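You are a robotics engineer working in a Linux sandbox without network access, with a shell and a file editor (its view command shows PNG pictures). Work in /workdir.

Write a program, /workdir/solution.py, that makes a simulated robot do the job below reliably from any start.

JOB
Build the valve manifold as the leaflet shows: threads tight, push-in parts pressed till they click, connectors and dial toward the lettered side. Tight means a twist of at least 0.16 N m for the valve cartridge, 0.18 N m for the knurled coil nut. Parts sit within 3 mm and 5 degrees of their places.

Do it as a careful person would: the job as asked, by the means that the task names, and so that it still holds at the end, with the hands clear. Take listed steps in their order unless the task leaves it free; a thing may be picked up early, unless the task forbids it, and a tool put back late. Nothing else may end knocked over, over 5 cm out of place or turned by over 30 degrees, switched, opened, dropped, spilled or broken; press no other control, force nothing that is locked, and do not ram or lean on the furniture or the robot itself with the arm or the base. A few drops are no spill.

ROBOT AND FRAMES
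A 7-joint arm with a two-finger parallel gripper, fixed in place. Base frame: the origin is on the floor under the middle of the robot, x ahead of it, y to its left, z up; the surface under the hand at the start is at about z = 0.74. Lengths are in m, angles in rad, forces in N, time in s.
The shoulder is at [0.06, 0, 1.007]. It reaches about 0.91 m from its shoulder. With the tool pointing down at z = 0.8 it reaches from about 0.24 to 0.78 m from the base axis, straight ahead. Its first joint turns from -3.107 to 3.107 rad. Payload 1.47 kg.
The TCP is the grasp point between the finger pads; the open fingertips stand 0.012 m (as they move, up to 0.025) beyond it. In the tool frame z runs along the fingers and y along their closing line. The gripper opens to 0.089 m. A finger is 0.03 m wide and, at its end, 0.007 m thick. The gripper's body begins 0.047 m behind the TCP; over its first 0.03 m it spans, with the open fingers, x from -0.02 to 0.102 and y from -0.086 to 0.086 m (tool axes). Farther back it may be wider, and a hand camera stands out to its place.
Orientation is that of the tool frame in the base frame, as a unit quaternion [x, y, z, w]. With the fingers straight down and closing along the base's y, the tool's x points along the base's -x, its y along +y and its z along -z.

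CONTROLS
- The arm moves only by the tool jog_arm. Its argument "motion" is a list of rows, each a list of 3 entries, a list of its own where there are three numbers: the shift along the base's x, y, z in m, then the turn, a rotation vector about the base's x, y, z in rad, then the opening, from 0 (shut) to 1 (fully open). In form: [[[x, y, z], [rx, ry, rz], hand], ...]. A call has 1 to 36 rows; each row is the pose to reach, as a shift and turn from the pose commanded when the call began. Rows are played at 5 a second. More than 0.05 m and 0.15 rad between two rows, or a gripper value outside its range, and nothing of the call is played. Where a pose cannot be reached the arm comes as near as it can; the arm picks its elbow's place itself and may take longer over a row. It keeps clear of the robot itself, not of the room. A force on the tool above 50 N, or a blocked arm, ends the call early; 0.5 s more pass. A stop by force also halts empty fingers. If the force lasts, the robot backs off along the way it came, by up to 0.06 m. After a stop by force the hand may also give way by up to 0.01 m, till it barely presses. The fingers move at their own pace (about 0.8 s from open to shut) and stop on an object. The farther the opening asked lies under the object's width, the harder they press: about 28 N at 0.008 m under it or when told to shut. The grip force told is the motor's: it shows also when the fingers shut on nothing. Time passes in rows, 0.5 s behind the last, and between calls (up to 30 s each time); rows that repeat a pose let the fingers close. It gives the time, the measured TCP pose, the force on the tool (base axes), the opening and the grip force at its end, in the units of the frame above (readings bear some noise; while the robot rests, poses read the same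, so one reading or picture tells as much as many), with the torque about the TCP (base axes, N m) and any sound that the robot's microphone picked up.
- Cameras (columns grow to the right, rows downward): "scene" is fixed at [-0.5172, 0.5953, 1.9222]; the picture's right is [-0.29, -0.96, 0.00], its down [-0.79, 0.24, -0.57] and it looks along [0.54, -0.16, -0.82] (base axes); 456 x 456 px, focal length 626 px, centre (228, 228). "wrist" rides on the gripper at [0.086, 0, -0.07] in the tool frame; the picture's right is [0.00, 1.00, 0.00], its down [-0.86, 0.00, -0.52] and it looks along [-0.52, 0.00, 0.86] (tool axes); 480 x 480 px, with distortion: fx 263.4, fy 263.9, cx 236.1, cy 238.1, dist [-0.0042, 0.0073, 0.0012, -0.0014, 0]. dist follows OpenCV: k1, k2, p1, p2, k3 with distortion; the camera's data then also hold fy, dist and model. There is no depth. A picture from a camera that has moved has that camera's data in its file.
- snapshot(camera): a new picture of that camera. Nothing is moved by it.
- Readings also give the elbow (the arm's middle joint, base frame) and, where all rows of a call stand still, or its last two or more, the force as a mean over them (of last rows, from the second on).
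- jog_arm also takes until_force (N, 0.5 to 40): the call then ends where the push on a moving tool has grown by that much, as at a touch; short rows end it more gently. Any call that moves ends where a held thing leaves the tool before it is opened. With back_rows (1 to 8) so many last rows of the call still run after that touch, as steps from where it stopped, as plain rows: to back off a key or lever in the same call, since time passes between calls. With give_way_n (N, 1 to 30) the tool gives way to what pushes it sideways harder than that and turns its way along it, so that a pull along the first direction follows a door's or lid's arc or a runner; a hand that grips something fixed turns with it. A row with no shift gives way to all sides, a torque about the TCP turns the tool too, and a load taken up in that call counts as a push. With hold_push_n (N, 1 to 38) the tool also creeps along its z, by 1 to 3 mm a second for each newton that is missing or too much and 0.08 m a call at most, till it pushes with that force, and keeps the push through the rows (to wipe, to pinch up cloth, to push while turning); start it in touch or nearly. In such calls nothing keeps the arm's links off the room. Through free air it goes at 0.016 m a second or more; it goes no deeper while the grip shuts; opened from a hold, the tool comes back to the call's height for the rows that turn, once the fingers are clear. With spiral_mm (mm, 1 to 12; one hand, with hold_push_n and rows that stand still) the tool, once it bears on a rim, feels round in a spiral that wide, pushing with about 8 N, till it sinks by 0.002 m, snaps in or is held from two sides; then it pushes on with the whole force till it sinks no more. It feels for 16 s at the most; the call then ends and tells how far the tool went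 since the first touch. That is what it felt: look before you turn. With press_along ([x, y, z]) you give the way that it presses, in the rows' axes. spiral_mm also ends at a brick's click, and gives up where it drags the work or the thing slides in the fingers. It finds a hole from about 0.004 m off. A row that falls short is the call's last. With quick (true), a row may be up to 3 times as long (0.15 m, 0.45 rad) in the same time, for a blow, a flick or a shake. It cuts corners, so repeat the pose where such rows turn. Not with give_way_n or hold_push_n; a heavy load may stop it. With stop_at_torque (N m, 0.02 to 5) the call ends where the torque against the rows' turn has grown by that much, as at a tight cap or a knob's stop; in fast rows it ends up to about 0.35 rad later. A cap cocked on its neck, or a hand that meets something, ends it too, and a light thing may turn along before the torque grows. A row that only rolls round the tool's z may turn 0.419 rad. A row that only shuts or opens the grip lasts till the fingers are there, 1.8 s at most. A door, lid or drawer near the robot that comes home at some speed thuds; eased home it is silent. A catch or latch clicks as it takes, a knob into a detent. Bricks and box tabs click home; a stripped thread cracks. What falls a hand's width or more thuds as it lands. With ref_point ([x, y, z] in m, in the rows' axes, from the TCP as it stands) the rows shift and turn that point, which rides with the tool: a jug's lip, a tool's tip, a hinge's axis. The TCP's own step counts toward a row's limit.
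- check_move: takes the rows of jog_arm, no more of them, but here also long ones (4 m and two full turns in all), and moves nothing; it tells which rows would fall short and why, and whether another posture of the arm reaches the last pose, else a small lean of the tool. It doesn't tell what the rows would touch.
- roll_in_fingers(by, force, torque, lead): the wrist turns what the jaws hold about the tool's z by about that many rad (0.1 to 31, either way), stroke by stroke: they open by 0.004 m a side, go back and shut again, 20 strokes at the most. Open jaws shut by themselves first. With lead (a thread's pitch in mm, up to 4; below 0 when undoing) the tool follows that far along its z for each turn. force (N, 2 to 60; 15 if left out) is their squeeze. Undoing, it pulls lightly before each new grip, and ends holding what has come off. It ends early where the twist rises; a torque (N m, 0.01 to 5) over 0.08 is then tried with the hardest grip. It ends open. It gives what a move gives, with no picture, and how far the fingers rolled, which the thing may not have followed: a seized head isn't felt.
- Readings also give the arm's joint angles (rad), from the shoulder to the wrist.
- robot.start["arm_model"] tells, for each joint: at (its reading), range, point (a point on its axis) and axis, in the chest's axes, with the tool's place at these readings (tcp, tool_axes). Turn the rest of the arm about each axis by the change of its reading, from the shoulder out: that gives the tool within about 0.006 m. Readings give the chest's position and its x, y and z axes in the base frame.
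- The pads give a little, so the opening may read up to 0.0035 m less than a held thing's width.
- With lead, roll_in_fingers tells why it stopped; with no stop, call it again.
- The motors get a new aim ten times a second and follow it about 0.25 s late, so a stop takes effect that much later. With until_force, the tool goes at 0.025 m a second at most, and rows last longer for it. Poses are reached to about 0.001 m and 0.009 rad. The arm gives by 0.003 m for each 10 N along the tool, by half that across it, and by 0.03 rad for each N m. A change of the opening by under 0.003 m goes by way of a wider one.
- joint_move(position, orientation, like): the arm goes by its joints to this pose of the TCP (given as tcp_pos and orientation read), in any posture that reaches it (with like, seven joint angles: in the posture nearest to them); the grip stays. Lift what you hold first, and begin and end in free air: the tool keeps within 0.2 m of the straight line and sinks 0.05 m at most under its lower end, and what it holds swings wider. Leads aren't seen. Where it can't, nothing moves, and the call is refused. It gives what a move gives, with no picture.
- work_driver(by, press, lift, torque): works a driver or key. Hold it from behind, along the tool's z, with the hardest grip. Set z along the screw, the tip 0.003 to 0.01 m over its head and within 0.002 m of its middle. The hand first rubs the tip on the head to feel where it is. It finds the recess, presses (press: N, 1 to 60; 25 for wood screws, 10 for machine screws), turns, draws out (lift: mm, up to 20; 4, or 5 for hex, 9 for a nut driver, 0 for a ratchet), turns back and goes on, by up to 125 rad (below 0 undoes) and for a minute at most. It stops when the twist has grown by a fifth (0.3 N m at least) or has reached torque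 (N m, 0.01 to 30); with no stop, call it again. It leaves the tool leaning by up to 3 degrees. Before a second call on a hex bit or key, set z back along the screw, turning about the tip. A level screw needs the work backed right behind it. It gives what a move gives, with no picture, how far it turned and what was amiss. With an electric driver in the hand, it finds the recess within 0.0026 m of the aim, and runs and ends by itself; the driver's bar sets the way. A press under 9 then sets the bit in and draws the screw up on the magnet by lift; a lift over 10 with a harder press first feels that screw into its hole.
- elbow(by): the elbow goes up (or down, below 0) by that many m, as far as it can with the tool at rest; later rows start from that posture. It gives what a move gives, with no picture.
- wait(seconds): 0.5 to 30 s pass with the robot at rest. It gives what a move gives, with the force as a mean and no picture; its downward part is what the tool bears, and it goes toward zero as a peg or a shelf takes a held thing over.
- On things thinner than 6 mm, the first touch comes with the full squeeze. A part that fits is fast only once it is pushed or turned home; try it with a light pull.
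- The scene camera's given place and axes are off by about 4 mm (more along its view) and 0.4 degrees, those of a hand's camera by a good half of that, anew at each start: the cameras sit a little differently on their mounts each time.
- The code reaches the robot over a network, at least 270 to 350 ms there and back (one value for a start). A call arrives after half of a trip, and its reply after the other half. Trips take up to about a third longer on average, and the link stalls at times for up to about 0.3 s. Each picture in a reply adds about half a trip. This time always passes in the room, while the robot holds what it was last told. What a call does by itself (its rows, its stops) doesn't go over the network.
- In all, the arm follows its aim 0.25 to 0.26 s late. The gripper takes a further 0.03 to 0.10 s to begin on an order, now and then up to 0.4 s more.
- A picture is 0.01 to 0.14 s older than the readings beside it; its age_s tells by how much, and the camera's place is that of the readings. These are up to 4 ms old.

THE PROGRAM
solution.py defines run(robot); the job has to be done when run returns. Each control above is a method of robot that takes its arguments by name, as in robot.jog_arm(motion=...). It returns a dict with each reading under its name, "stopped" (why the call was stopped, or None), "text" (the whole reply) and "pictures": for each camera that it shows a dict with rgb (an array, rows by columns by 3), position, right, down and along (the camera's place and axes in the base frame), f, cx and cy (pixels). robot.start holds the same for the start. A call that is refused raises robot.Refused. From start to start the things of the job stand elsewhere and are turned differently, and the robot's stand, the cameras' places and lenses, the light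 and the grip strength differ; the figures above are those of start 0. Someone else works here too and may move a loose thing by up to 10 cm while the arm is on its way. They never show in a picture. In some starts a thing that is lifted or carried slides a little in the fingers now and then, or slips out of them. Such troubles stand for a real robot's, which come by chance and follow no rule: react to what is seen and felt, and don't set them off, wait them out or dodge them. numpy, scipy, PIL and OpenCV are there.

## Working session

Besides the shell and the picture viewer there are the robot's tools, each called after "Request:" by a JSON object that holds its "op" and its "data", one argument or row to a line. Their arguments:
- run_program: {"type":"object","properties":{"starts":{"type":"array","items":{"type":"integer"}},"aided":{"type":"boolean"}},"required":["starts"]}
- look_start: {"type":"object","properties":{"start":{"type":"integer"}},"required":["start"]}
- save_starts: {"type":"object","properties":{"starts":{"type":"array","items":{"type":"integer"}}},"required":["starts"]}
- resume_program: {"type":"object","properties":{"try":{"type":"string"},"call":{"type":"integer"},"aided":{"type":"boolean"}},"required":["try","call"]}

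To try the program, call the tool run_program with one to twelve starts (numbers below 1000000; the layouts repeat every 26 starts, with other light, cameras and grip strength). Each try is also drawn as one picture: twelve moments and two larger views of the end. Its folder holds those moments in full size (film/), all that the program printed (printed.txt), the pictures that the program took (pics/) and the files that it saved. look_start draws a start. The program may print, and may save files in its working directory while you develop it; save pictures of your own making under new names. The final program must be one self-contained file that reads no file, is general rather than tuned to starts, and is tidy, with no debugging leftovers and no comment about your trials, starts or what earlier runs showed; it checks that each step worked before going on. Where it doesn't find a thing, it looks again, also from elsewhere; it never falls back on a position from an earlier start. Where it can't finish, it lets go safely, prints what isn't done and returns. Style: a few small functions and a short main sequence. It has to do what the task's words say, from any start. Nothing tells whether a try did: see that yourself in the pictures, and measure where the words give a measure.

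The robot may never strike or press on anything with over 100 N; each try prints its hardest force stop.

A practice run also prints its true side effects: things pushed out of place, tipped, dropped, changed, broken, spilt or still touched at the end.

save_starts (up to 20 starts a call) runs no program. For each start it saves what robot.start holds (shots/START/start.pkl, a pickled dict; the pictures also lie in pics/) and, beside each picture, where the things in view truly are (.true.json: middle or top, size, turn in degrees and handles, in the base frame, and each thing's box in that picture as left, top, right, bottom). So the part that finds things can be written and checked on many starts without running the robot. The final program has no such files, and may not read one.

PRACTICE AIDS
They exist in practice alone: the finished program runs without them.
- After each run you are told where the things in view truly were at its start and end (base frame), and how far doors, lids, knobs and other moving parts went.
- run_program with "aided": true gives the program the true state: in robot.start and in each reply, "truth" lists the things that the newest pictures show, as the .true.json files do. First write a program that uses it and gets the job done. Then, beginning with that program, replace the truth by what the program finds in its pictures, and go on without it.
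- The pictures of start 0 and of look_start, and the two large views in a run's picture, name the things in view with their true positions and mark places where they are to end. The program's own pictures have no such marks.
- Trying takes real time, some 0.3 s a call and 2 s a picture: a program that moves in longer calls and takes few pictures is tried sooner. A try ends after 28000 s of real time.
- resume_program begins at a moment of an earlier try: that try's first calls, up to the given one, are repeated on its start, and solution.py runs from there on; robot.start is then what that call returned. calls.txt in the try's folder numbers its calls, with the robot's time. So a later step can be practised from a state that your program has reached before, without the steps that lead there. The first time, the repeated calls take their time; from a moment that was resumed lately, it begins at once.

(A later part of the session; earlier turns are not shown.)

```bash
cd /workdir; ls; ls dev; wc -l dev/[a-d]_*.py dev/[f-z]_*.py; cat dev/mk.sh
```

```text
dev
pics
runs
shots
solution.py
start0
tmp
a_head.py
a_i_shapes.py
b_arm.py
ba.py
base.py
c_view.py
core.py
d_sight.py
data.py
e1.py
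e10.py
e11.py
e12.py
e2.py
e3.py
e4.py
e5.py
e6.py
e7.py
e8.py
e9.py
ed.py
eh.py
f_plan.py
g_cell.py
h_job.py
lg.sh
log.py
mk.sh
rec.py
t1.py
t10.py
t11.py
t12.py
t13.py
t14.py
t15.py
t16.py
t17.py
t18.py
t19.py
t2.py
t20.py
t21.py
t22.py
t23.py
t24.py
t25.py
t26.py
t27.py
t28.py
t29.py
t3.py
t4.py
t5.py
t6.py
t7.py
t8.py
t9.py
   94 dev/a_head.py
  132 dev/a_i_shapes.py
  151 dev/b_arm.py
  132 dev/c_view.py
  241 dev/d_sight.py
  178 dev/f_plan.py
  121 dev/g_cell.py
  238 dev/h_job.py
 1287 total
#!/bin/bash
cd /workdir; cat dev/[a-d]_*.py dev/[f-z]_*.py > dev/core.py; cat dev/core.py dev/log.py "$@" > solution.py
```

```bash
cd /workdir/dev; cat a_head.py a_i_shapes.py b_arm.py
```

```text
import itertools
import re
from collections import namedtuple

import cv2
import numpy as np
from scipy.optimize import least_squares
from scipy.spatial import ConvexHull, cKDTree
from scipy.spatial.transform import Rotation

UP = np.array([0.0, 0.0, 1.0])
BENCH = 0.74                    # height of the bench
DECK = BENCH + 0.042            # height of the block's top
SHOULDER = np.array([0.06, 0.0, 1.007])
FULL_OPEN = 0.0887
HIGH = 0.93                     # height of the TCP on its way from place to place

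# The block's bores as x, y, radius. Its x runs along the lettered side, its y away from it.
BORES = np.array([[-92, 0, 6.5], [-46, 0, 6.5], [0, 0, 6.5], [46, 0, 8], [92, 0, 8],
                  [-78, 62, 9.8], [-2, 62, 9.8], [78, 62, 6]]) / 1000


class Trouble(Exception):
    """A step did not work out, and can be tried again."""


class DeadEnd(Exception):
    """A step did not work out, and trying again would not help."""


# ---------------------------------------------------------------- geometry

def spin(vector):
    return cv2.Rodrigues(np.asarray(vector, float))[0]


def rotvec(matrix):
    return Rotation.from_matrix(matrix).as_rotvec()


def pose(position=(0, 0, 0), rotation=np.eye(3)):
    matrix = np.eye(4)
    matrix[:3, :3], matrix[:3, 3] = rotation, position
    return matrix


def flat_pose(x, y, z, yaw):
    return pose((x, y, z), spin(UP * yaw))


def moved(frame, shift):
    return pose(shift) @ frame


def apply(frame, points):
    return np.asarray(points) @ frame[:3, :3].T + frame[:3, 3]


def distance(a, b):
    return np.linalg.norm(np.subtract(a, b), axis=-1)


def tool_pose(reply):
    return pose(reply["tcp_pos"], Rotation.from_quat(reply["orientation"]).as_matrix())


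def wrap(angle):
    return (angle + np.pi) % (2 * np.pi) - np.pi


def heading(angle):
    return np.array([np.cos(angle), np.sin(angle), 0.0])


def yaw_of(frame):
    return np.arctan2(-frame[0, 1], frame[1, 1])


def bearing(point):
    return np.arctan2(point[1] - SHOULDER[1], point[0] - SHOULDER[0])


def reach_of(point):
    return distance(point[:2], SHOULDER[:2])


def around_robot(reach, turn, height):
    return SHOULDER * [1, 1, 0] + reach * heading(turn) + UP * height


def hand_axes(yaw, lean=0.0):
    """Fingers down with the camera toward yaw; a positive lean raises the camera's side."""
    return spin(UP * yaw) @ spin([0, -lean, 0]) @ np.diag([1.0, -1.0, -1.0])


# ---------------------------------------------------------------- shapes

BLUE, RED, GREEN, BRASS, GAUZE, BLACK, GREY, STEEL, CREAM, BAND, ORANGE = range(11)    # BLUE is the bench's


def rod(radius, low, high, sides=16):
    """Corners of a rod along z, from measures in mm."""
    turns = np.arange(sides) * 2 * np.pi / sides
    return np.array([[radius * np.cos(t), radius * np.sin(t), z] for z in {low, high} for t in turns]) / 1000


def box(xs, ys, zs):
    """Points on the edges of a box, from its limits in mm."""
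    lines = [np.linspace(a, b, 2 + int(abs(b - a) // 40)) for a, b in (xs, ys, zs)]
    return np.array([p for p in itertools.product(*lines)
                     if sum(v in (line[0], line[-1]) for v, line in zip(p, lines)) >= 2]) / 1000


def dial(radius, back, front):
    """A round of the gauge's case, whose dial looks along x."""
    return rod(radius, back, front, 24)[:, [2, 0, 1]] + [0, 0, 0.044]


def skin(corners, gap=0.003):
    """Points all over the outside of a convex solid."""
    points = []
    for a, b, c in corners[ConvexHull(corners).simplices]:
        count = int(max(np.linalg.norm(b - a), np.linalg.norm(c - a), np.linalg.norm(c - b)) / gap) + 2
        i, j = np.triu_indices(count)
        points.append(a + np.outer(i, b - a) / (count - 1) + np.outer(count - 1 - j, c - a) / (count - 1))
    points = np.vstack(points)
    return points[np.unique(np.round(points / gap * 1.3), axis=0, return_index=True)[1]]


class Shape:
    """Convex solids as (colour, corners, marks...); a mark is a flat patch (colour, corners) on its solid.

    The origin is at the middle of the foot. The rests are the ways in which the thing can lie,
    as (tilt, turn about its own axis) in degrees.
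    """

    def __init__(self, *solids, rests=((0, 0),), gap=0.003):
        self.solids = solids
        self.corners = np.vstack([solid[1] for solid in solids])
        self.middles = np.array([solid[1].mean(0) for solid in solids])
        self.middle = (self.corners.min(0) + self.corners.max(0)) / 2
        self.radius = np.linalg.norm(self.corners - self.middle, axis=1).max()
        self.skin = np.vstack([skin(solid[1], gap) for solid in solids])
        self.rests = [spin([0, np.radians(tilt), 0]) @ spin(UP * np.radians(turn)) for tilt, turn in rests]


ANY_WAY = ((0, 0), (90, 0), (180, 0))
SHAPES = {
    "block": Shape((STEEL, box((-114, 114), (-20, 88), (-42, 0)),
                    *[(BLACK, rod(1000 * r, 0, 0) + [x, y, 0]) for x, y, r in BORES]), gap=0.004),
    "rack": Shape((GREY, box((-134, 134), (-60, 60), (0, 24)), (CREAM, box((-134, 134), (-60, 60), (24, 24)))),
                  gap=0.004),
    "leaflet": Shape((CREAM, np.vstack([box((-212, 212), (-2, 2), (0, 302)) @ spin([0.47, 0, 0]),
                                        box((-212, 212), (0, 180), (0, 1))])), gap=0.008),
    "strainer": Shape((GAUZE, rod(8, 0, 16)), (BRASS, rod(8.2, 16, 18), (GAUZE, rod(5.5, 18, 18))), rests=ANY_WAY),
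    "poppet": Shape((STEEL, rod(5.8, 0, 3)), (BLACK, rod(6.5, 3, 5.5)), (STEEL, rod(6.8, 5.5, 22)), rests=ANY_WAY),
    "cartridge": Shape((STEEL, rod(8.5, 0, 3.5)), (BLACK, rod(9, 3.5, 6)), (STEEL, rod(9, 6, 17)),
                       (BRASS, rod(15, 17, 29, 6)), (STEEL, rod(7, 29, 67)), (STEEL, rod(4, 67, 76)),
                       rests=((0, 0), (99, 90))),
    "bung": Shape((BRASS, rod(7, 0, 3)), (BLACK, rod(7.5, 3, 5.5)), (BRASS, rod(7.3, 5.5, 10)),
                  (BRASS, rod(10.4, 10, 24)), rests=ANY_WAY),
    "stopper": Shape((RED, rod(5.7, 0, 9)), (RED, rod(9.4, 9, 23)), rests=ANY_WAY),
    "coil": Shape((BLACK, rod(19, 0, 19, 24)), (BAND, rod(19, 19, 32, 24)), (BLACK, rod(18.7, 32, 40, 24)),
                  (BLACK, box((13, 48), (-14, 14), (0, 16))), (STEEL, box((30, 39), (-6.5, 6.5), (16, 26))),
                  rests=((0, 0), (180, 0), (90, 80), (90, -80))),
    "nut": Shape((GREEN, rod(14, 0, 15, 20), (BLACK, rod(4.5, 15, 15)), (BLACK, rod(4.5, 0, 0))),
                 rests=((0, 0), (90, 0))),
    "connector": Shape((GREY, box((-13, 13), (-13, 13), (0, 26)),
                        *[(ORANGE, box((x, x), (-11, 11), (16, 20))) for x in (-13, 13)]),
                       (BLACK, rod(7.3, 26, 35)), rests=((0, 0), (90, 0), (90, 90), (180, 0))),
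    "gauge": Shape((BRASS, rod(5, 0, 12)), (BRASS, rod(8, 12, 23, 6)),
                   (BLACK, dial(22, -10.5, 10.5), (CREAM, dial(19.5, 10.5, 10.5))),
                   rests=((0, 0), (90, 180), (90, 0), (67, 90), (67, -90))),
}


class Thing:
    def __init__(self, kind, frame):
        self.kind, self.shape, self.frame = kind, SHAPES[kind], frame
        self.middle = apply(frame, self.shape.middle)
        self.upright = frame[2, 2] > 0.98

    def skin(self):
        return apply(self.frame, self.shape.skin)

    def nudged(self, shift, turn=0.0):
        """The thing shifted, and turned about the upright through its middle."""
        rotation = spin(UP * turn)
        return Thing(self.kind, pose(self.middle + shift - rotation @ self.middle, rotation) @ self.frame)

    def hides(self, point, eye):
        skin = self.skin()
        nearest = skin[np.linalg.norm(skin - point, axis=1).argmin()]
        return self.kind == "leaflet" or (nearest - point) @ (eye - nearest) > 0


def resting(kind, rest, x, y, yaw, level=BENCH):
    """The thing lying in this way on a surface, with its middle over x, y."""
    shape, rotation = SHAPES[kind], spin(UP * yaw) @ rest
    middle = rotation @ shape.middle
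    return Thing(kind, pose((x - middle[0], y - middle[1], level - (shape.corners @ rotation[2]).min()), rotation))


def tip_reach(width):
    """How far the fingertips stand beyond the TCP at this opening."""
    return np.sqrt(0.055 ** 2 - (width / 2 - 0.009) ** 2) - 0.030


def hand_boxes(width, play=0.0):
    """Fingers, links, body, camera and wrist as boxes (low, high) in the tool frame; the fingers may open by play."""
    inner, outer, tip = width / 2, width / 2 + play, tip_reach(width)
    finger = np.array([[(-0.015, inner, -0.047), (0.015, outer + 0.008, tip)],
                       [(-0.015, inner, -0.047), (0.015, outer + 0.016, tip - 0.005)],
                       [(-0.019, inner, -0.047), (0.019, outer + 0.036, tip - 0.043)]])
    other = finger.copy()
    other[..., 1] = -finger[:, ::-1, 1]
    side = max(0.054, outer + 0.042)
    return np.vstack([finger, other, [[(-0.020, -side, -0.100), (0.030, side, -0.047)],
                                      [(-0.042, -0.054, -0.160), (0.042, 0.054, -0.077)],
                                      [(0.000, -0.030, -0.160), (0.104, 0.030, -0.044)],
                                      [(-0.060, -0.060, -0.310), (0.060, 0.060, -0.160)]]])


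def box_corners(boxes):
    return np.array([list(itertools.product(*np.transpose(limits))) for limits in boxes])


# ---------------------------------------------------------------- arm

class Arm:
    """Moves the tool by absolute poses and keeps the latest readings."""

    def __init__(self, robot):
        self.robot, self.model = robot, robot.start["arm_model"]
        self.chest = np.array(robot.start["chest position"])
        self.reply, self.aim = robot.start, tool_pose(robot.start)
        self.width = FULL_OPEN      # the opening asked for
        self.load = 0.0             # the width of what is held
        self.clicked = False

    @property
    def tool(self):
        return tool_pose(self.reply)

    def chain(self, angles):
        """The tool's pose and the joints' points and axes at these joint angles."""
        frame, points, axes = pose(self.chest), [], []
        for point, axis, turn in zip(self.model["point"], self.model["axis"], angles - self.model["at"]):
            points.append(apply(frame, point))
            axes.append(frame[:3, :3] @ axis)
            rotation = spin(np.multiply(axis, turn))
            frame = frame @ pose(point - rotation @ point, rotation)
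        tool = frame @ pose(self.model["tcp"], np.transpose(self.model["tool_axes"]))
        return tool, np.array(points), np.array(axes)

    def posture(self, goal):
        """Joint angles for this pose with the elbow up, or None if it is not in easy reach."""
        wrist = apply(goal, (0, 0, -0.247))
        if not 0.17 < reach_of(wrist) < 0.78:
            return None
        toward = bearing(wrist)
        angles = np.array([toward, 0.4, 0, 1.8, 0, 0.9, wrap(toward - yaw_of(goal) + np.pi)])
        free = [0, 1, 3, 4, 5, 6]
        for _ in range(25):
            tool, points, axes = self.chain(angles)
            error = np.r_[goal[:3, 3] - tool[:3, 3], cv2.Rodrigues(goal[:3, :3] @ tool[:3, :3].T)[0].ravel()]
            if np.abs(error).max() < 1e-3:
                angles[6] = wrap(angles[6])
                low, high = np.transpose(self.model["range"])
                easy = np.all((angles > low + 0.15) & (angles < high - 0.15)) and 0.42 < angles[3] < 2.9
                return angles if easy and abs(angles[5]) > 0.2 else None
            jacobian = np.vstack([np.cross(axes, tool[:3, 3] - points).T, axes.T])[:, free]
            step = np.linalg.solve(jacobian.T @ jacobian + 1e-4 * np.eye(6), jacobian.T @ error)
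            angles[free] += step * min(1, 0.4 / np.abs(step).max())
        return None

    def note(self, reply, goal=None):
        """Takes in a move's reply; the goal is given where the move was to end there."""
        short = reply["stopped"] or any("out of reach" in key for key in reply)
        self.reply = reply
        self.aim = self.tool if short or goal is None else goal
        self.clicked |= "snap" in str(reply.get("heard"))
        if self.load and (reply["opening"] < self.load - 0.004 or "left" in (reply["stopped"] or "")):
            self.load = 0.0
            width = self.note(self.robot.wait(seconds=1.5))["opening"]
            self.load = width if width > 0.005 else 0.0
            raise Trouble("the part slipped in the fingers")
        return reply

    def jog(self, goal, step=0.04, rest=0, **feel):
        """Goes straight to the goal in rows of this step, then rests for some rows."""
        shift, turn = goal[:3, 3] - self.aim[:3, 3], rotvec(goal[:3, :3] @ self.aim[:3, :3].T)
        count = int(np.clip(np.ceil(max(np.linalg.norm(shift) / step, np.linalg.norm(turn) / 0.13)), 1, 36 - rest))
        shares = np.minimum(np.arange(1, count + rest + 1) / count, 1)
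        rows = [[(shift * s).tolist(), (turn * s).tolist(), self.width / FULL_OPEN] for s in shares]
        return self.note(self.robot.jog_arm(motion=rows, **feel), None if "hold_push_n" in feel else goal)

    def bend(self, goal, angles):
        """Goes to the goal by the joints, in a posture like these angles; goes straight if that is refused."""
        position, orientation = goal[:3, 3].tolist(), Rotation.from_matrix(goal[:3, :3]).as_quat().tolist()
        try:
            return self.note(self.robot.joint_move(position=position, orientation=orientation,
                                                   like=angles.tolist()), goal)
        except self.robot.Refused:
            return self.jog(goal)

    def go(self, goal, move=jog, **how):
        """Goes through free air to the goal, and checks that it got there."""
        if "left" in (move(self, goal, **how)["stopped"] or ""):       # this tells of a part lost before
            move(self, goal, **how)
        if self.reply["stopped"] or distance(self.tool[:3, 3], goal[:3, 3]) > 0.012:
            raise Trouble("a move fell short")

    def grip(self, width):
        self.width, self.load = min(width, FULL_OPEN), 0.0
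        return self.jog(self.aim)["opening"]

    def rise(self, by):
        """Goes up out of a touch, which may have left the tool a little beside its aim."""
        self.go(moved(self.aim, UP * by), step=0.02, rest=1)
        self.aim = pose(self.tool[:3, 3], self.aim[:3, :3])

    def above(self, goal):
        return self.tool[2, 3] - goal[2, 3]

    def feel_to(self, goal, force=5.0, step=0.005):
        """Goes to the goal or till it touches; tells how far above the goal it ended."""
        self.jog(goal, step, until_force=force)
        return self.above(goal)

    def push(self, force):
        """Pushes along the fingers with this force and eases off again; gives way sideways so as to cock nothing."""
        for push in (force, 1):
            self.jog(self.aim, rest=7, hold_push_n=push, give_way_n=1.5)

    def roll(self, by, torque):
        """Screws what is between the fingers on, and ends open; tells why it stopped, if it did."""
        self.load = 0.0
        reply = self.note(self.robot.roll_in_fingers(by=by, lead=np.sign(by) * 1.5, torque=torque))
        self.width = reply["opening"]
        return reply["stopped"] or ""

    def picture(self, camera="wrist"):
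        return self.robot.snapshot(camera=camera)["pictures"][camera]

    def swing(self, goal):
        """Goes to a high goal by the joints, which also brings the elbow back up; a long way is taken in stages."""
        start, end = np.array(self.reply["joint angles"]), self.posture(goal)
        if end is None:
            raise Trouble("a place is out of reach")
        count = int(np.abs((end - start)[[0, 4, 5]] / (0.9, 0.7, 0.7)).max()) + 1
        for angles in np.linspace(start, end, count + 1)[1:]:
            self.go(goal if np.allclose(angles, end) else lifted(self.chain(angles)[0]), Arm.bend, angles=angles)

    def travel(self, goal):
        """Goes up, in toward the robot, round, out and down to the goal; a goal close by is reached more directly."""
        def through(*stages):
            for stage in stages:
                if np.abs(stage - self.aim).max() > 0.004 and (stage is goal or np.abs(stage - goal).max() > 0.004):
                    self.go(stage, rest=int(stage is goal))

        turn = np.linalg.norm(rotvec(goal[:3, :3] @ self.aim[:3, :3].T))
        if distance(goal[:2, 3], self.aim[:2, 3]) > 0.12 or turn > 0.3:
            through(lifted(self.aim), drawn_in(self.aim))
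            self.swing(drawn_in(goal))
        through(lifted(self.aim), lifted(goal), goal)


def lifted(tool):
    """The pose raised to where the hand and its load pass over everything on the bench."""
    return moved(tool, UP * max(0.0, HIGH + 0.04 * np.hypot(*tool[:2, 2]) - tool[2, 3]))


def drawn_in(tool):
    """The lifted pose, drawn in so far that the hand passes in front of the leaflet."""
    return moved(lifted(tool), -heading(bearing(tool[:3, 3])) * max(0.0, reach_of(tool[:3, 3]) - 0.6))
```

```bash
cd /workdir/dev; cat c_view.py d_sight.py
```

```text
# ---------------------------------------------------------------- pictures

class View:
    """A picture freed of distortion, with its camera's place corrected by the mount's error."""

    def __init__(self, picture, mount=np.zeros(6)):
        self.lens = np.array([[picture["f"], 0, picture["cx"]],
                              [0, picture.get("fy", picture["f"]), picture["cy"]], [0, 0, 1]])
        height, width = picture["rgb"].shape[:2]
        maps = cv2.initUndistortRectifyMap(self.lens, np.array(picture.get("dist", np.zeros(5))), None,
                                           self.lens, (width, height), cv2.CV_32F)
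        self.rgb = cv2.remap(picture["rgb"], *maps, cv2.INTER_CUBIC, borderMode=cv2.BORDER_REPLICATE).astype(np.float32)
        axes = np.transpose([picture["right"], picture["down"], picture["along"]])
        self.told = pose(picture["position"], Rotation.from_matrix(axes).as_matrix())
        self.remount(mount)

    def remount(self, mount):
        self.frame = self.told @ pose(mount[:3], spin(mount[3:]))
        self.eye = self.frame[:3, 3]
        self.matrix = self.frame[:3, :3] @ self.lens.T

    def pixels(self, points):
        rays = (points - self.eye) @ self.matrix
        return rays[..., :2] / np.maximum(rays[..., 2:], 1e-3)

    def on_plane(self, pixels, height):
        pixels = np.asarray(pixels, float)
        rays = np.concatenate([pixels, np.ones_like(pixels[..., :1])], -1) @ np.linalg.inv(self.matrix)
        return self.eye + rays * (height - self.eye[2]) / rays[..., 2:]

    def sample(self, image, points):
        """The image's values at a two-dimensional array of points in space."""
        pixels = self.pixels(points).astype(np.float32)
        return cv2.remap(image, pixels[..., 0], pixels[..., 1], cv2.INTER_LINEAR)


def grid(frame, xs, ys):
    x, y = np.meshgrid(xs, ys)
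    return apply(frame, np.dstack([x, y, 0 * x]))


# ---------------------------------------------------------------- the block

def dark_spots(view):
    """Middles of the round dark spots of about a bore's size at the height of the block's top."""
    span = np.arange(-0.4, 0.4, 0.001)
    points = grid(pose(view.on_plane((240, 160), DECK)), span, span)
    grey = view.sample(view.rgb[..., 1], points)
    around = cv2.morphologyEx(grey, cv2.MORPH_CLOSE, np.ones((25, 25), np.uint8))
    _, _, stats, middles = cv2.connectedComponentsWithStats((grey < 0.75 * around).astype(np.uint8))
    return np.array([points[round(v), round(u), :2] for (_, _, w, h, area), (u, v) in zip(stats, middles)
                     if 8 <= min(w, h) and max(w, h) <= min(25, 1.4 * min(w, h)) and area > 0.5 * w * h])


def match_bores(spots):
    """The block's pose if its pattern of bores is among these spots."""
    best, found = 5.5, None
    spots, bores = spots.reshape(-1, 2) @ [1, 1j], BORES[:, :2] @ [1, 1j]
    for a, b in itertools.permutations(spots, 2):
        for i, j in ((0, 4), (5, 7), (1, 3)):
            turn = (b - a) / (bores[j] - bores[i])
            if abs(abs(turn) - 1) < 0.04:
                origin = a - turn * bores[i]
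                misses = np.abs((origin + turn * bores)[:, None] - spots).min(1)
                score = np.clip(1.5 - misses / 0.004, 0, 1).sum()
                if score > best:
                    best, found = score, flat_pose(origin.real, origin.imag, DECK, np.angle(turn))
    return found


def bore_rims(view, block, bores, reach):
    """For each bore in sight, the pixels at which the picture turns from dark to light around it."""
    turns = np.linspace(0, 2 * np.pi, 36, endpoint=False)
    spokes = np.c_[np.cos(turns), np.sin(turns), 0 * turns]
    rims = []
    for index in bores:
        x, y, radius = BORES[index]
        radii = radius + np.linspace(-reach, reach, 41)
        points = apply(block, [x, y, 0] + spokes[:, None] * radii[:, None])
        pixels = view.pixels(points)
        if pixels.min() > 2 and pixels[..., 0].max() < 477 and pixels[..., 1].max() < 275:
            rise = np.gradient(cv2.GaussianBlur(view.sample(view.rgb[..., 1], points), (9, 1), 2), axis=1)
            rims.append((view, index, pixels[np.arange(len(turns)), rise.argmax(1)]))
    return rims


def rim_misses(rims, block):
    """How far, in mm, the rims' pixels lie from the bores of a block at this pose."""
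    misses = [np.linalg.norm(view.on_plane(pixels, DECK) - apply(block, [*BORES[index, :2], 0]), axis=1)
              - BORES[index, 2] for view, index, pixels in rims]
    return 1000 * np.concatenate([miss - 0.8 * np.median(miss) for miss in misses])    # glare narrows a bore


def calibrate(views, block):
    """Finds the block's pose and the hand camera's mounting error from views from several sides."""
    def misses(values):
        for view in views:
            view.remount(values[3:])
        return np.r_[rim_misses(rims, flat_pose(*values[:2], DECK, values[2])), values[3:] * 100]

    values = np.r_[block[:2, 3], yaw_of(block), np.zeros(6)]
    seen = [match_bores(dark_spots(view)) for view in views]
    rims = [rim for view, at in zip(views, seen) if at is not None for rim in bore_rims(view, at, range(8), 0.003)]
    for _ in range(2):
        values = least_squares(misses, values, loss="soft_l1", f_scale=0.2, x_scale=1e-3).x
        error = np.median(np.abs(misses(values)))
        block = flat_pose(*values[:2], DECK, values[2])
        rims = [rim for view in views for rim in bore_rims(view, block, range(8), 0.0015)]
    return block, values[3:], error


def edge_offsets(view, block, reach):
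    """How far out the edge of the block's top is seen at points all round it, and how its x, y and yaw bear on that."""
    corners = np.array([(-114, -20, 0), (114, -20, 0), (114, 88, 0), (-114, 88, 0)]) / 1000
    sides = np.roll(corners, -1, axis=0) - corners
    points = np.vstack([corners + share * sides for share in np.linspace(0.06, 0.94, 40)])
    normals = np.tile(np.cross(sides, UP) / np.linalg.norm(sides, axis=1)[:, None], (40, 1))
    offsets = np.linspace(-reach, reach, 61)
    red = view.sample(view.rgb[..., 0], apply(block, points[:, None] + normals[:, None] * offsets[:, None]))
    return (offsets[np.gradient(cv2.GaussianBlur(red, (13, 1), 3), axis=1).argmin(1)],
            np.c_[normals[:, :2], np.cross(points, normals)[:, 2]])


def follow_edges(view, block, usual):
    """The block's pose near this one at which its edges have their usual offsets, or None if there is none."""
    for reach in (0.01, 0.004, 0.0025):
        offsets, effects = edge_offsets(view, block, reach)
        fit = least_squares(lambda values: effects @ values + usual - offsets, np.zeros(3), loss="cauchy",
                            f_scale=reach / 8, x_scale=1e-3, gtol=None)
        block = block @ flat_pose(*fit.x[:2], 0, fit.x[2])
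    return block if (np.abs(fit.fun) < 0.0006).reshape(-1, 2).mean(0).min() > 0.45 else None

# ---------------------------------------------------------------- finding things

# Each colour as a mixture of (share, three means, three spreads) of a pixel's
# log red/green, log blue/green and log green, taken relative to the bench around it.
COLOURS = {
    BLUE: [(0.87, 0.00, 0.00, 0.00, 0.021, 0.015, 0.09), (0.10, -0.01, 0.00, -0.41, 0.034, 0.022, 0.20),
           (0.03, -0.02, 0.01, -0.85, 0.050, 0.035, 0.30)],
    RED: [(0.64, 1.18, -0.24, -0.50, 0.110, 0.040, 0.18), (0.36, 0.98, -0.15, -0.72, 0.210, 0.060, 0.40)],
    GREEN: [(0.70, -0.40, -0.59, 0.18, 0.130, 0.110, 0.12), (0.30, -0.63, -0.51, -0.65, 0.180, 0.130, 0.35)],
    BRASS: [(0.42, 0.30, -0.65, 0.01, 0.050, 0.150, 0.42), (0.39, 0.44, -1.10, 0.14, 0.040, 0.170, 0.35),
            (0.19, 0.13, -0.41, -0.41, 0.060, 0.140, 0.20)],
    GAUZE: [(0.58, 0.25, -0.43, -0.91, 0.090, 0.160, 0.30), (0.42, 0.59, -1.24, -1.33, 0.100, 0.340, 0.37)],
    BLACK: [(0.60, 0.19, -0.16, -0.65, 0.032, 0.025, 0.28), (0.40, 0.07, -0.07, -1.25, 0.090, 0.080, 0.43)],
    GREY: [(0.56, 0.19, -0.17, 0.18, 0.028, 0.021, 0.22), (0.26, 0.13, -0.13, -0.30, 0.035, 0.028, 0.25),
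           (0.18, 0.04, -0.06, -0.70, 0.044, 0.033, 0.28)],
    STEEL: [(0.58, 0.19, -0.17, 0.30, 0.040, 0.030, 0.35), (0.24, 0.09, -0.10, -0.53, 0.057, 0.043, 0.46),
            (0.18, 0.00, -0.02, -0.41, 0.043, 0.028, 0.17)],
    CREAM: [(0.70, 0.24, -0.22, 0.69, 0.025, 0.018, 0.18), (0.30, 0.20, -0.19, 0.20, 0.040, 0.030, 0.35)],
    BAND: [(0.74, -0.26, 0.36, -0.81, 0.100, 0.085, 0.39), (0.26, -0.03, 0.08, -1.03, 0.100, 0.100, 0.42)],
    ORANGE: [(0.59, 0.29, -0.27, -0.35, 0.047, 0.049, 0.34), (0.41, 0.43, -0.44, -0.28, 0.061, 0.120, 0.29)],
}
# Fronts that the outline does not tell: the turn in doubt, the colours of the mark and of what is around it,
# the shade in which they differ, and by how much at least.
FRONTS = {"gauge": (np.pi, CREAM, BLACK, 2, 0.4), "connector": (np.pi / 2, ORANGE, GREY, 0, 0.04)}
FURNITURE = ("block", "rack", "leaflet")
PARTS = tuple(kind for kind in SHAPES if kind not in FURNITURE)


def log_shades(rgb):
    """Log red/green, log blue/green and log green of each pixel."""
    red, green, blue = np.log(np.maximum(cv2.GaussianBlur(rgb, (0, 0), 0.5), 0) + 8).transpose(2, 0, 1)
    return np.dstack([red - green, blue - green, green])


def bench_pixels(shades):
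    return (shades[..., 0] < -0.2) & (shades[..., 1] > 0.03) & (shades[..., 2] > 3.7)


def colour_shades(rgb):
    """The shades of each pixel, less those of the bench around it."""
    shades = log_shades(rgb)
    bench = bench_pixels(shades)
    if bench.mean() < 0.01:
        raise Trouble("the bench is not in sight")
    bench &= (np.abs(shades - np.median(shades[bench], 0)) < (0.09, 0.06, 0.6)).all(2)
    sums = cv2.resize(np.dstack([shades, bench]) * bench[..., None], (60, 60), interpolation=cv2.INTER_AREA)
    sums = cv2.GaussianBlur(sums, (0, 0), 3) + 0.01 * sums.mean((0, 1))
    return shades - cv2.resize(sums[..., :3] / sums[..., 3:], shades.shape[1::-1])


def colour_evidence(shades):
    """How strongly each pixel speaks for each colour, from 0 to 100."""
    layers = []
    for mixture in map(np.float32, COLOURS.values()):
        density = sum(part[0] / part[4:].prod() * np.exp(np.square(shades - part[1:4]) @ (-0.5 / part[4:] ** 2))
                      for part in mixture)
        layers.append(np.minimum(20 * np.log1p(density), 100).astype(np.int8))
    return np.dstack(layers)


def draw(canvas, rays, label, corner=0, step=1):
    """Fills the outline of these rays, which are points times a view's matrix."""
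    rays = rays[rays[:, 2] > 0.01]
    if len(rays):
        outline = ((rays[:, :2] / rays[:, 2:] - corner) * (16 / step)).astype(np.int32)
        cv2.fillConvexPoly(canvas, cv2.convexHull(outline), label, shift=4)


class Sight(View):
    """A view with the evidence for each colour, wherever the hand is not in the way."""

    def __init__(self, picture, reply, mount):
        super().__init__(picture, mount)
        self.shades = colour_shades(self.rgb)
        self.evidence = colour_evidence(self.shades)
        hand = np.zeros(self.rgb.shape[:2], np.uint8)
        for corners in apply(tool_pose(reply), box_corners(hand_boxes(reply["opening"])[:7])):
            draw(hand, (corners - self.eye) @ self.matrix, 1)
        self.evidence[cv2.dilate(hand, np.ones((7, 7))) > 0] = 0

    def kept_to(self, outline):
        """This sight, without all that is not seen against the bench with this outline."""
        inside = np.zeros(self.rgb.shape[:2], np.uint8)
        draw(inside, (outline - self.eye) @ self.matrix, 1)
        self.evidence[inside == 0] = 0
        return self


def bench_outline(sights, known):
    """Points along the edge of the bench, as far as these sights show it near the robot or it is known."""
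    span = np.arange(-1.1, 1.1, 0.003)
    points = grid(pose(SHOULDER * [1, 1, 0] + UP * BENCH), span, span)
    blue = np.any([sight.sample(cv2.erode(sight.evidence[..., BLUE].astype(np.uint8), np.ones((3, 3))), points) > 90
                   for sight in sights], axis=0)
    _, labels, stats, _ = cv2.connectedComponentsWithStats(blue.astype(np.uint8))
    points = np.vstack([known, points[labels == 1 + stats[1:, cv2.CC_STAT_AREA].argmax()]])
    corners = points[ConvexHull(points[:, :2]).vertices]
    return np.linspace(corners, np.roll(corners, -1, axis=0), 50, endpoint=False).reshape(-1, 3)


class Patch:
    """A cut-out of a sight around a point. It tells how well a thing would fit in there among the known others."""

    def __init__(self, sight, others, point=None, radius=None):
        self.sight, size = sight, np.array(sight.rgb.shape[1::-1])
        self.corner, end, self.step = 0 * size, size, 1
        if point is not None:
            pixels = sight.pixels(box_corners([(point - radius, point + radius)])[0])
            self.corner, end = np.clip([pixels.min(0), pixels.max(0)], 0, size).astype(int)
            self.step = 1 + (end - self.corner).max() // 170
        evidence = sight.evidence[self.corner[1]:end[1]:self.step, self.corner[0]:end[0]:self.step].copy()
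        self.seen = evidence.any(2)
        self.index = len(COLOURS) * np.arange(self.seen.size).reshape(self.seen.shape)
        known = np.full(self.seen.shape, -1, np.int8)
        for other in others if self.seen.any() else ():
            labels = self.render(other)
            if labels.any():
                known = np.where(labels, np.maximum(known, evidence.take(self.index + labels)), known)
                if point is not None and other.hides(point, sight.eye):
                    self.seen &= labels == 0
        self.covered = known >= 0
        self.gain = (evidence - np.where(self.covered, known, evidence[..., BLUE])[..., None]) * self.seen[..., None]
        self.gain[..., BLUE] = 0

    def render(self, thing):
        """The thing's colour at each pixel."""
        canvas, shape, rotation = np.zeros(self.seen.shape, np.uint8), thing.shape, thing.frame[:3, :3]
        eye = (self.sight.eye - thing.frame[:3, 3]) @ rotation
        matrix = rotation.T @ self.sight.matrix
        for index in np.argsort(-np.square(shape.middles - eye).sum(1)):
            colour, corners, *marks = shape.solids[index]
            draw(canvas, (corners - eye) @ matrix, colour, self.corner, self.step)
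            for colour, corners in marks:
                flat = np.ptp(corners, axis=0).argmin()
                if (eye - corners[0])[flat] * (corners[0] - shape.middles[index])[flat] > 0:
                    draw(canvas, (corners - eye) @ matrix, colour, self.corner, self.step)
        return canvas


def patches_at(sights, others, point, radius):
    return [patch for patch in (Patch(sight, others, point, radius) for sight in sights) if patch.seen.any()]


def score(thing, patches):
    return sum(patch.gain.take(patch.index + patch.render(thing)).sum() * patch.step ** 2 for patch in patches)


def quality(thing, patches):
    """The mean gain over the thing's pixels: above 30 or so where it is there, below 0 where it is not."""
    area = sum(np.count_nonzero(patch.render(thing) * patch.seen) * patch.step ** 2 for patch in patches)
    return score(thing, patches) / max(area, 40)


def settle(thing, patches, step, last_step):
    """Shifts and turns the thing to where the patches show it best; gives its score too."""
    best = score(thing, patches)
    while step >= last_step:
        before = best
        for move in np.vstack([np.eye(3), -np.eye(3)]) @ spin(-UP * yaw_of(thing.frame)) * step:
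            trial = thing.nudged(move * [1, 1, 0], 1.5 * move[2] / thing.shape.radius)
            if (value := score(trial, patches)) > best:
                best, thing = value, trial
        step /= 1 if best > before else 2
    return best, thing


def refit(thing, sights, others, step=0.002):
    """The thing where these sights show it best, or None if they do not show it about there."""
    patches = patches_at(sights, others, thing.middle, thing.shape.radius + 2 * step)
    thing = settle(thing, patches, step, 0.0002)[1]
    return thing if quality(thing, patches) > 22 else None


def faced(thing, sights):
    """The thing, turned about its own axis if that brings its dial or stripe to where the sights show it."""
    def contrast(trial, sight):
        labels, shade = Patch(sight, []).render(trial) * sight.evidence.any(2), sight.shades[..., channel]
        return (shade[labels == mark] - np.median(shade[labels == ground]) - least).sum() if ground in labels else 0

    if thing is None or thing.kind not in FRONTS:
        return thing
    turn, mark, ground, channel, least = FRONTS[thing.kind]
    return max(thing, Thing(thing.kind, thing.frame @ flat_pose(0, 0, 0, turn)),
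               key=lambda trial: sum(contrast(trial, sight) for sight in sights))


def identify(sight, pixel, sights, others, kinds, level):
    """The thing of one of these kinds that best explains what is seen around this pixel, if any does."""
    def first(pairs, count):
        return sorted(pairs, key=lambda pair: -pair[0])[:count]

    point, radius = sight.on_plane(pixel, level + 0.015), 1.3 * max(SHAPES[kind].radius for kind in kinds) + 0.005
    patches, guesses = patches_at([sight], others, point, radius), []
    for kind in kinds:
        for rest in SHAPES[kind].rests:
            place = sight.on_plane(pixel, min(resting(kind, rest, 0, 0, 0, level).middle[2], level + 0.025))
            thing = resting(kind, rest, *place[:2], 0, level)
            turned = [thing.nudged(0, yaw) for yaw in np.arange(12) * np.pi / 6]
            guesses += first([(score(thing, patches), thing) for thing in turned], 2)
    guesses = [settle(thing, patches, thing.shape.radius / 5, thing.shape.radius / 11)
               for _, thing in first(guesses, 30)]
    patches = patches_at(sights, others, point, radius)
    guesses = [settle(thing, patches, thing.shape.radius / 8, 0.001)
               for _, thing in first([(score(thing, patches), thing) for _, thing in guesses], 8)]
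    _, thing = max(guesses, key=lambda guess: guess[0] * (1 if guess[1].upright else 0.95))
    return refit(thing, sights, others, thing.shape.radius / 12)


def blobs(sight, known, least, support):
    """The spots of some least area on the support that no known thing accounts for, as (pixels, middle pixel)."""
    patch, taken = Patch(sight, known), Patch(sight, [thing for thing in known if thing is not support]).covered
    if support:
        taken |= patch.render(support) == 0
    pitch = (sight.eye[2] - BENCH) / sight.lens[0, 0]
    strange = (patch.gain > 35).any(2) & (cv2.dilate(taken.astype(np.uint8), np.ones((5, 5))) == 0)
    strange = cv2.morphologyEx(strange.astype(np.uint8), cv2.MORPH_CLOSE, np.ones((3, 3)))
    strange = cv2.morphologyEx(strange, cv2.MORPH_OPEN, np.ones((1 + round(0.004 / pitch),) * 2))
    _, _, stats, middles = cv2.connectedComponentsWithStats(strange)
    return [(area, pixel) for area, pixel in zip(stats[1:, cv2.CC_STAT_AREA], middles[1:]) if area * pitch ** 2 > least]


def discover(sights, known, kinds, around, within, least=6e-5, support=None):
    """The things of these kinds that account for the blobs near a place, on the bench or on a support."""
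    found, tried, level = [], [], support.skin()[:, 2].max() if support else BENCH
    for _ in range(3):
        spots = [(*blob, sight) for sight in sights for blob in blobs(sight, known + found, least, support)]
        count = len(found)
        for _, pixel, sight in sorted(spots, key=lambda spot: -spot[0]):
            point = sight.on_plane(pixel, level + 0.015)
            taken = any(distance(sight.pixels(thing.skin()), pixel).min() < 6 for thing in found[count:])
            if distance(point[:2], around[:2]) < within and not taken and all(distance(point, p) > 0.008 for p in tried):
                tried.append(point)
                found += filter(None, [identify(sight, pixel, sights, known + found, kinds, level)])
        if len(found) == count:
            break
    for _ in range(len(found)):
        thing = found.pop(0)
        found += filter(None, [faced(refit(thing, sights, known + found), sights)])
    return found
```

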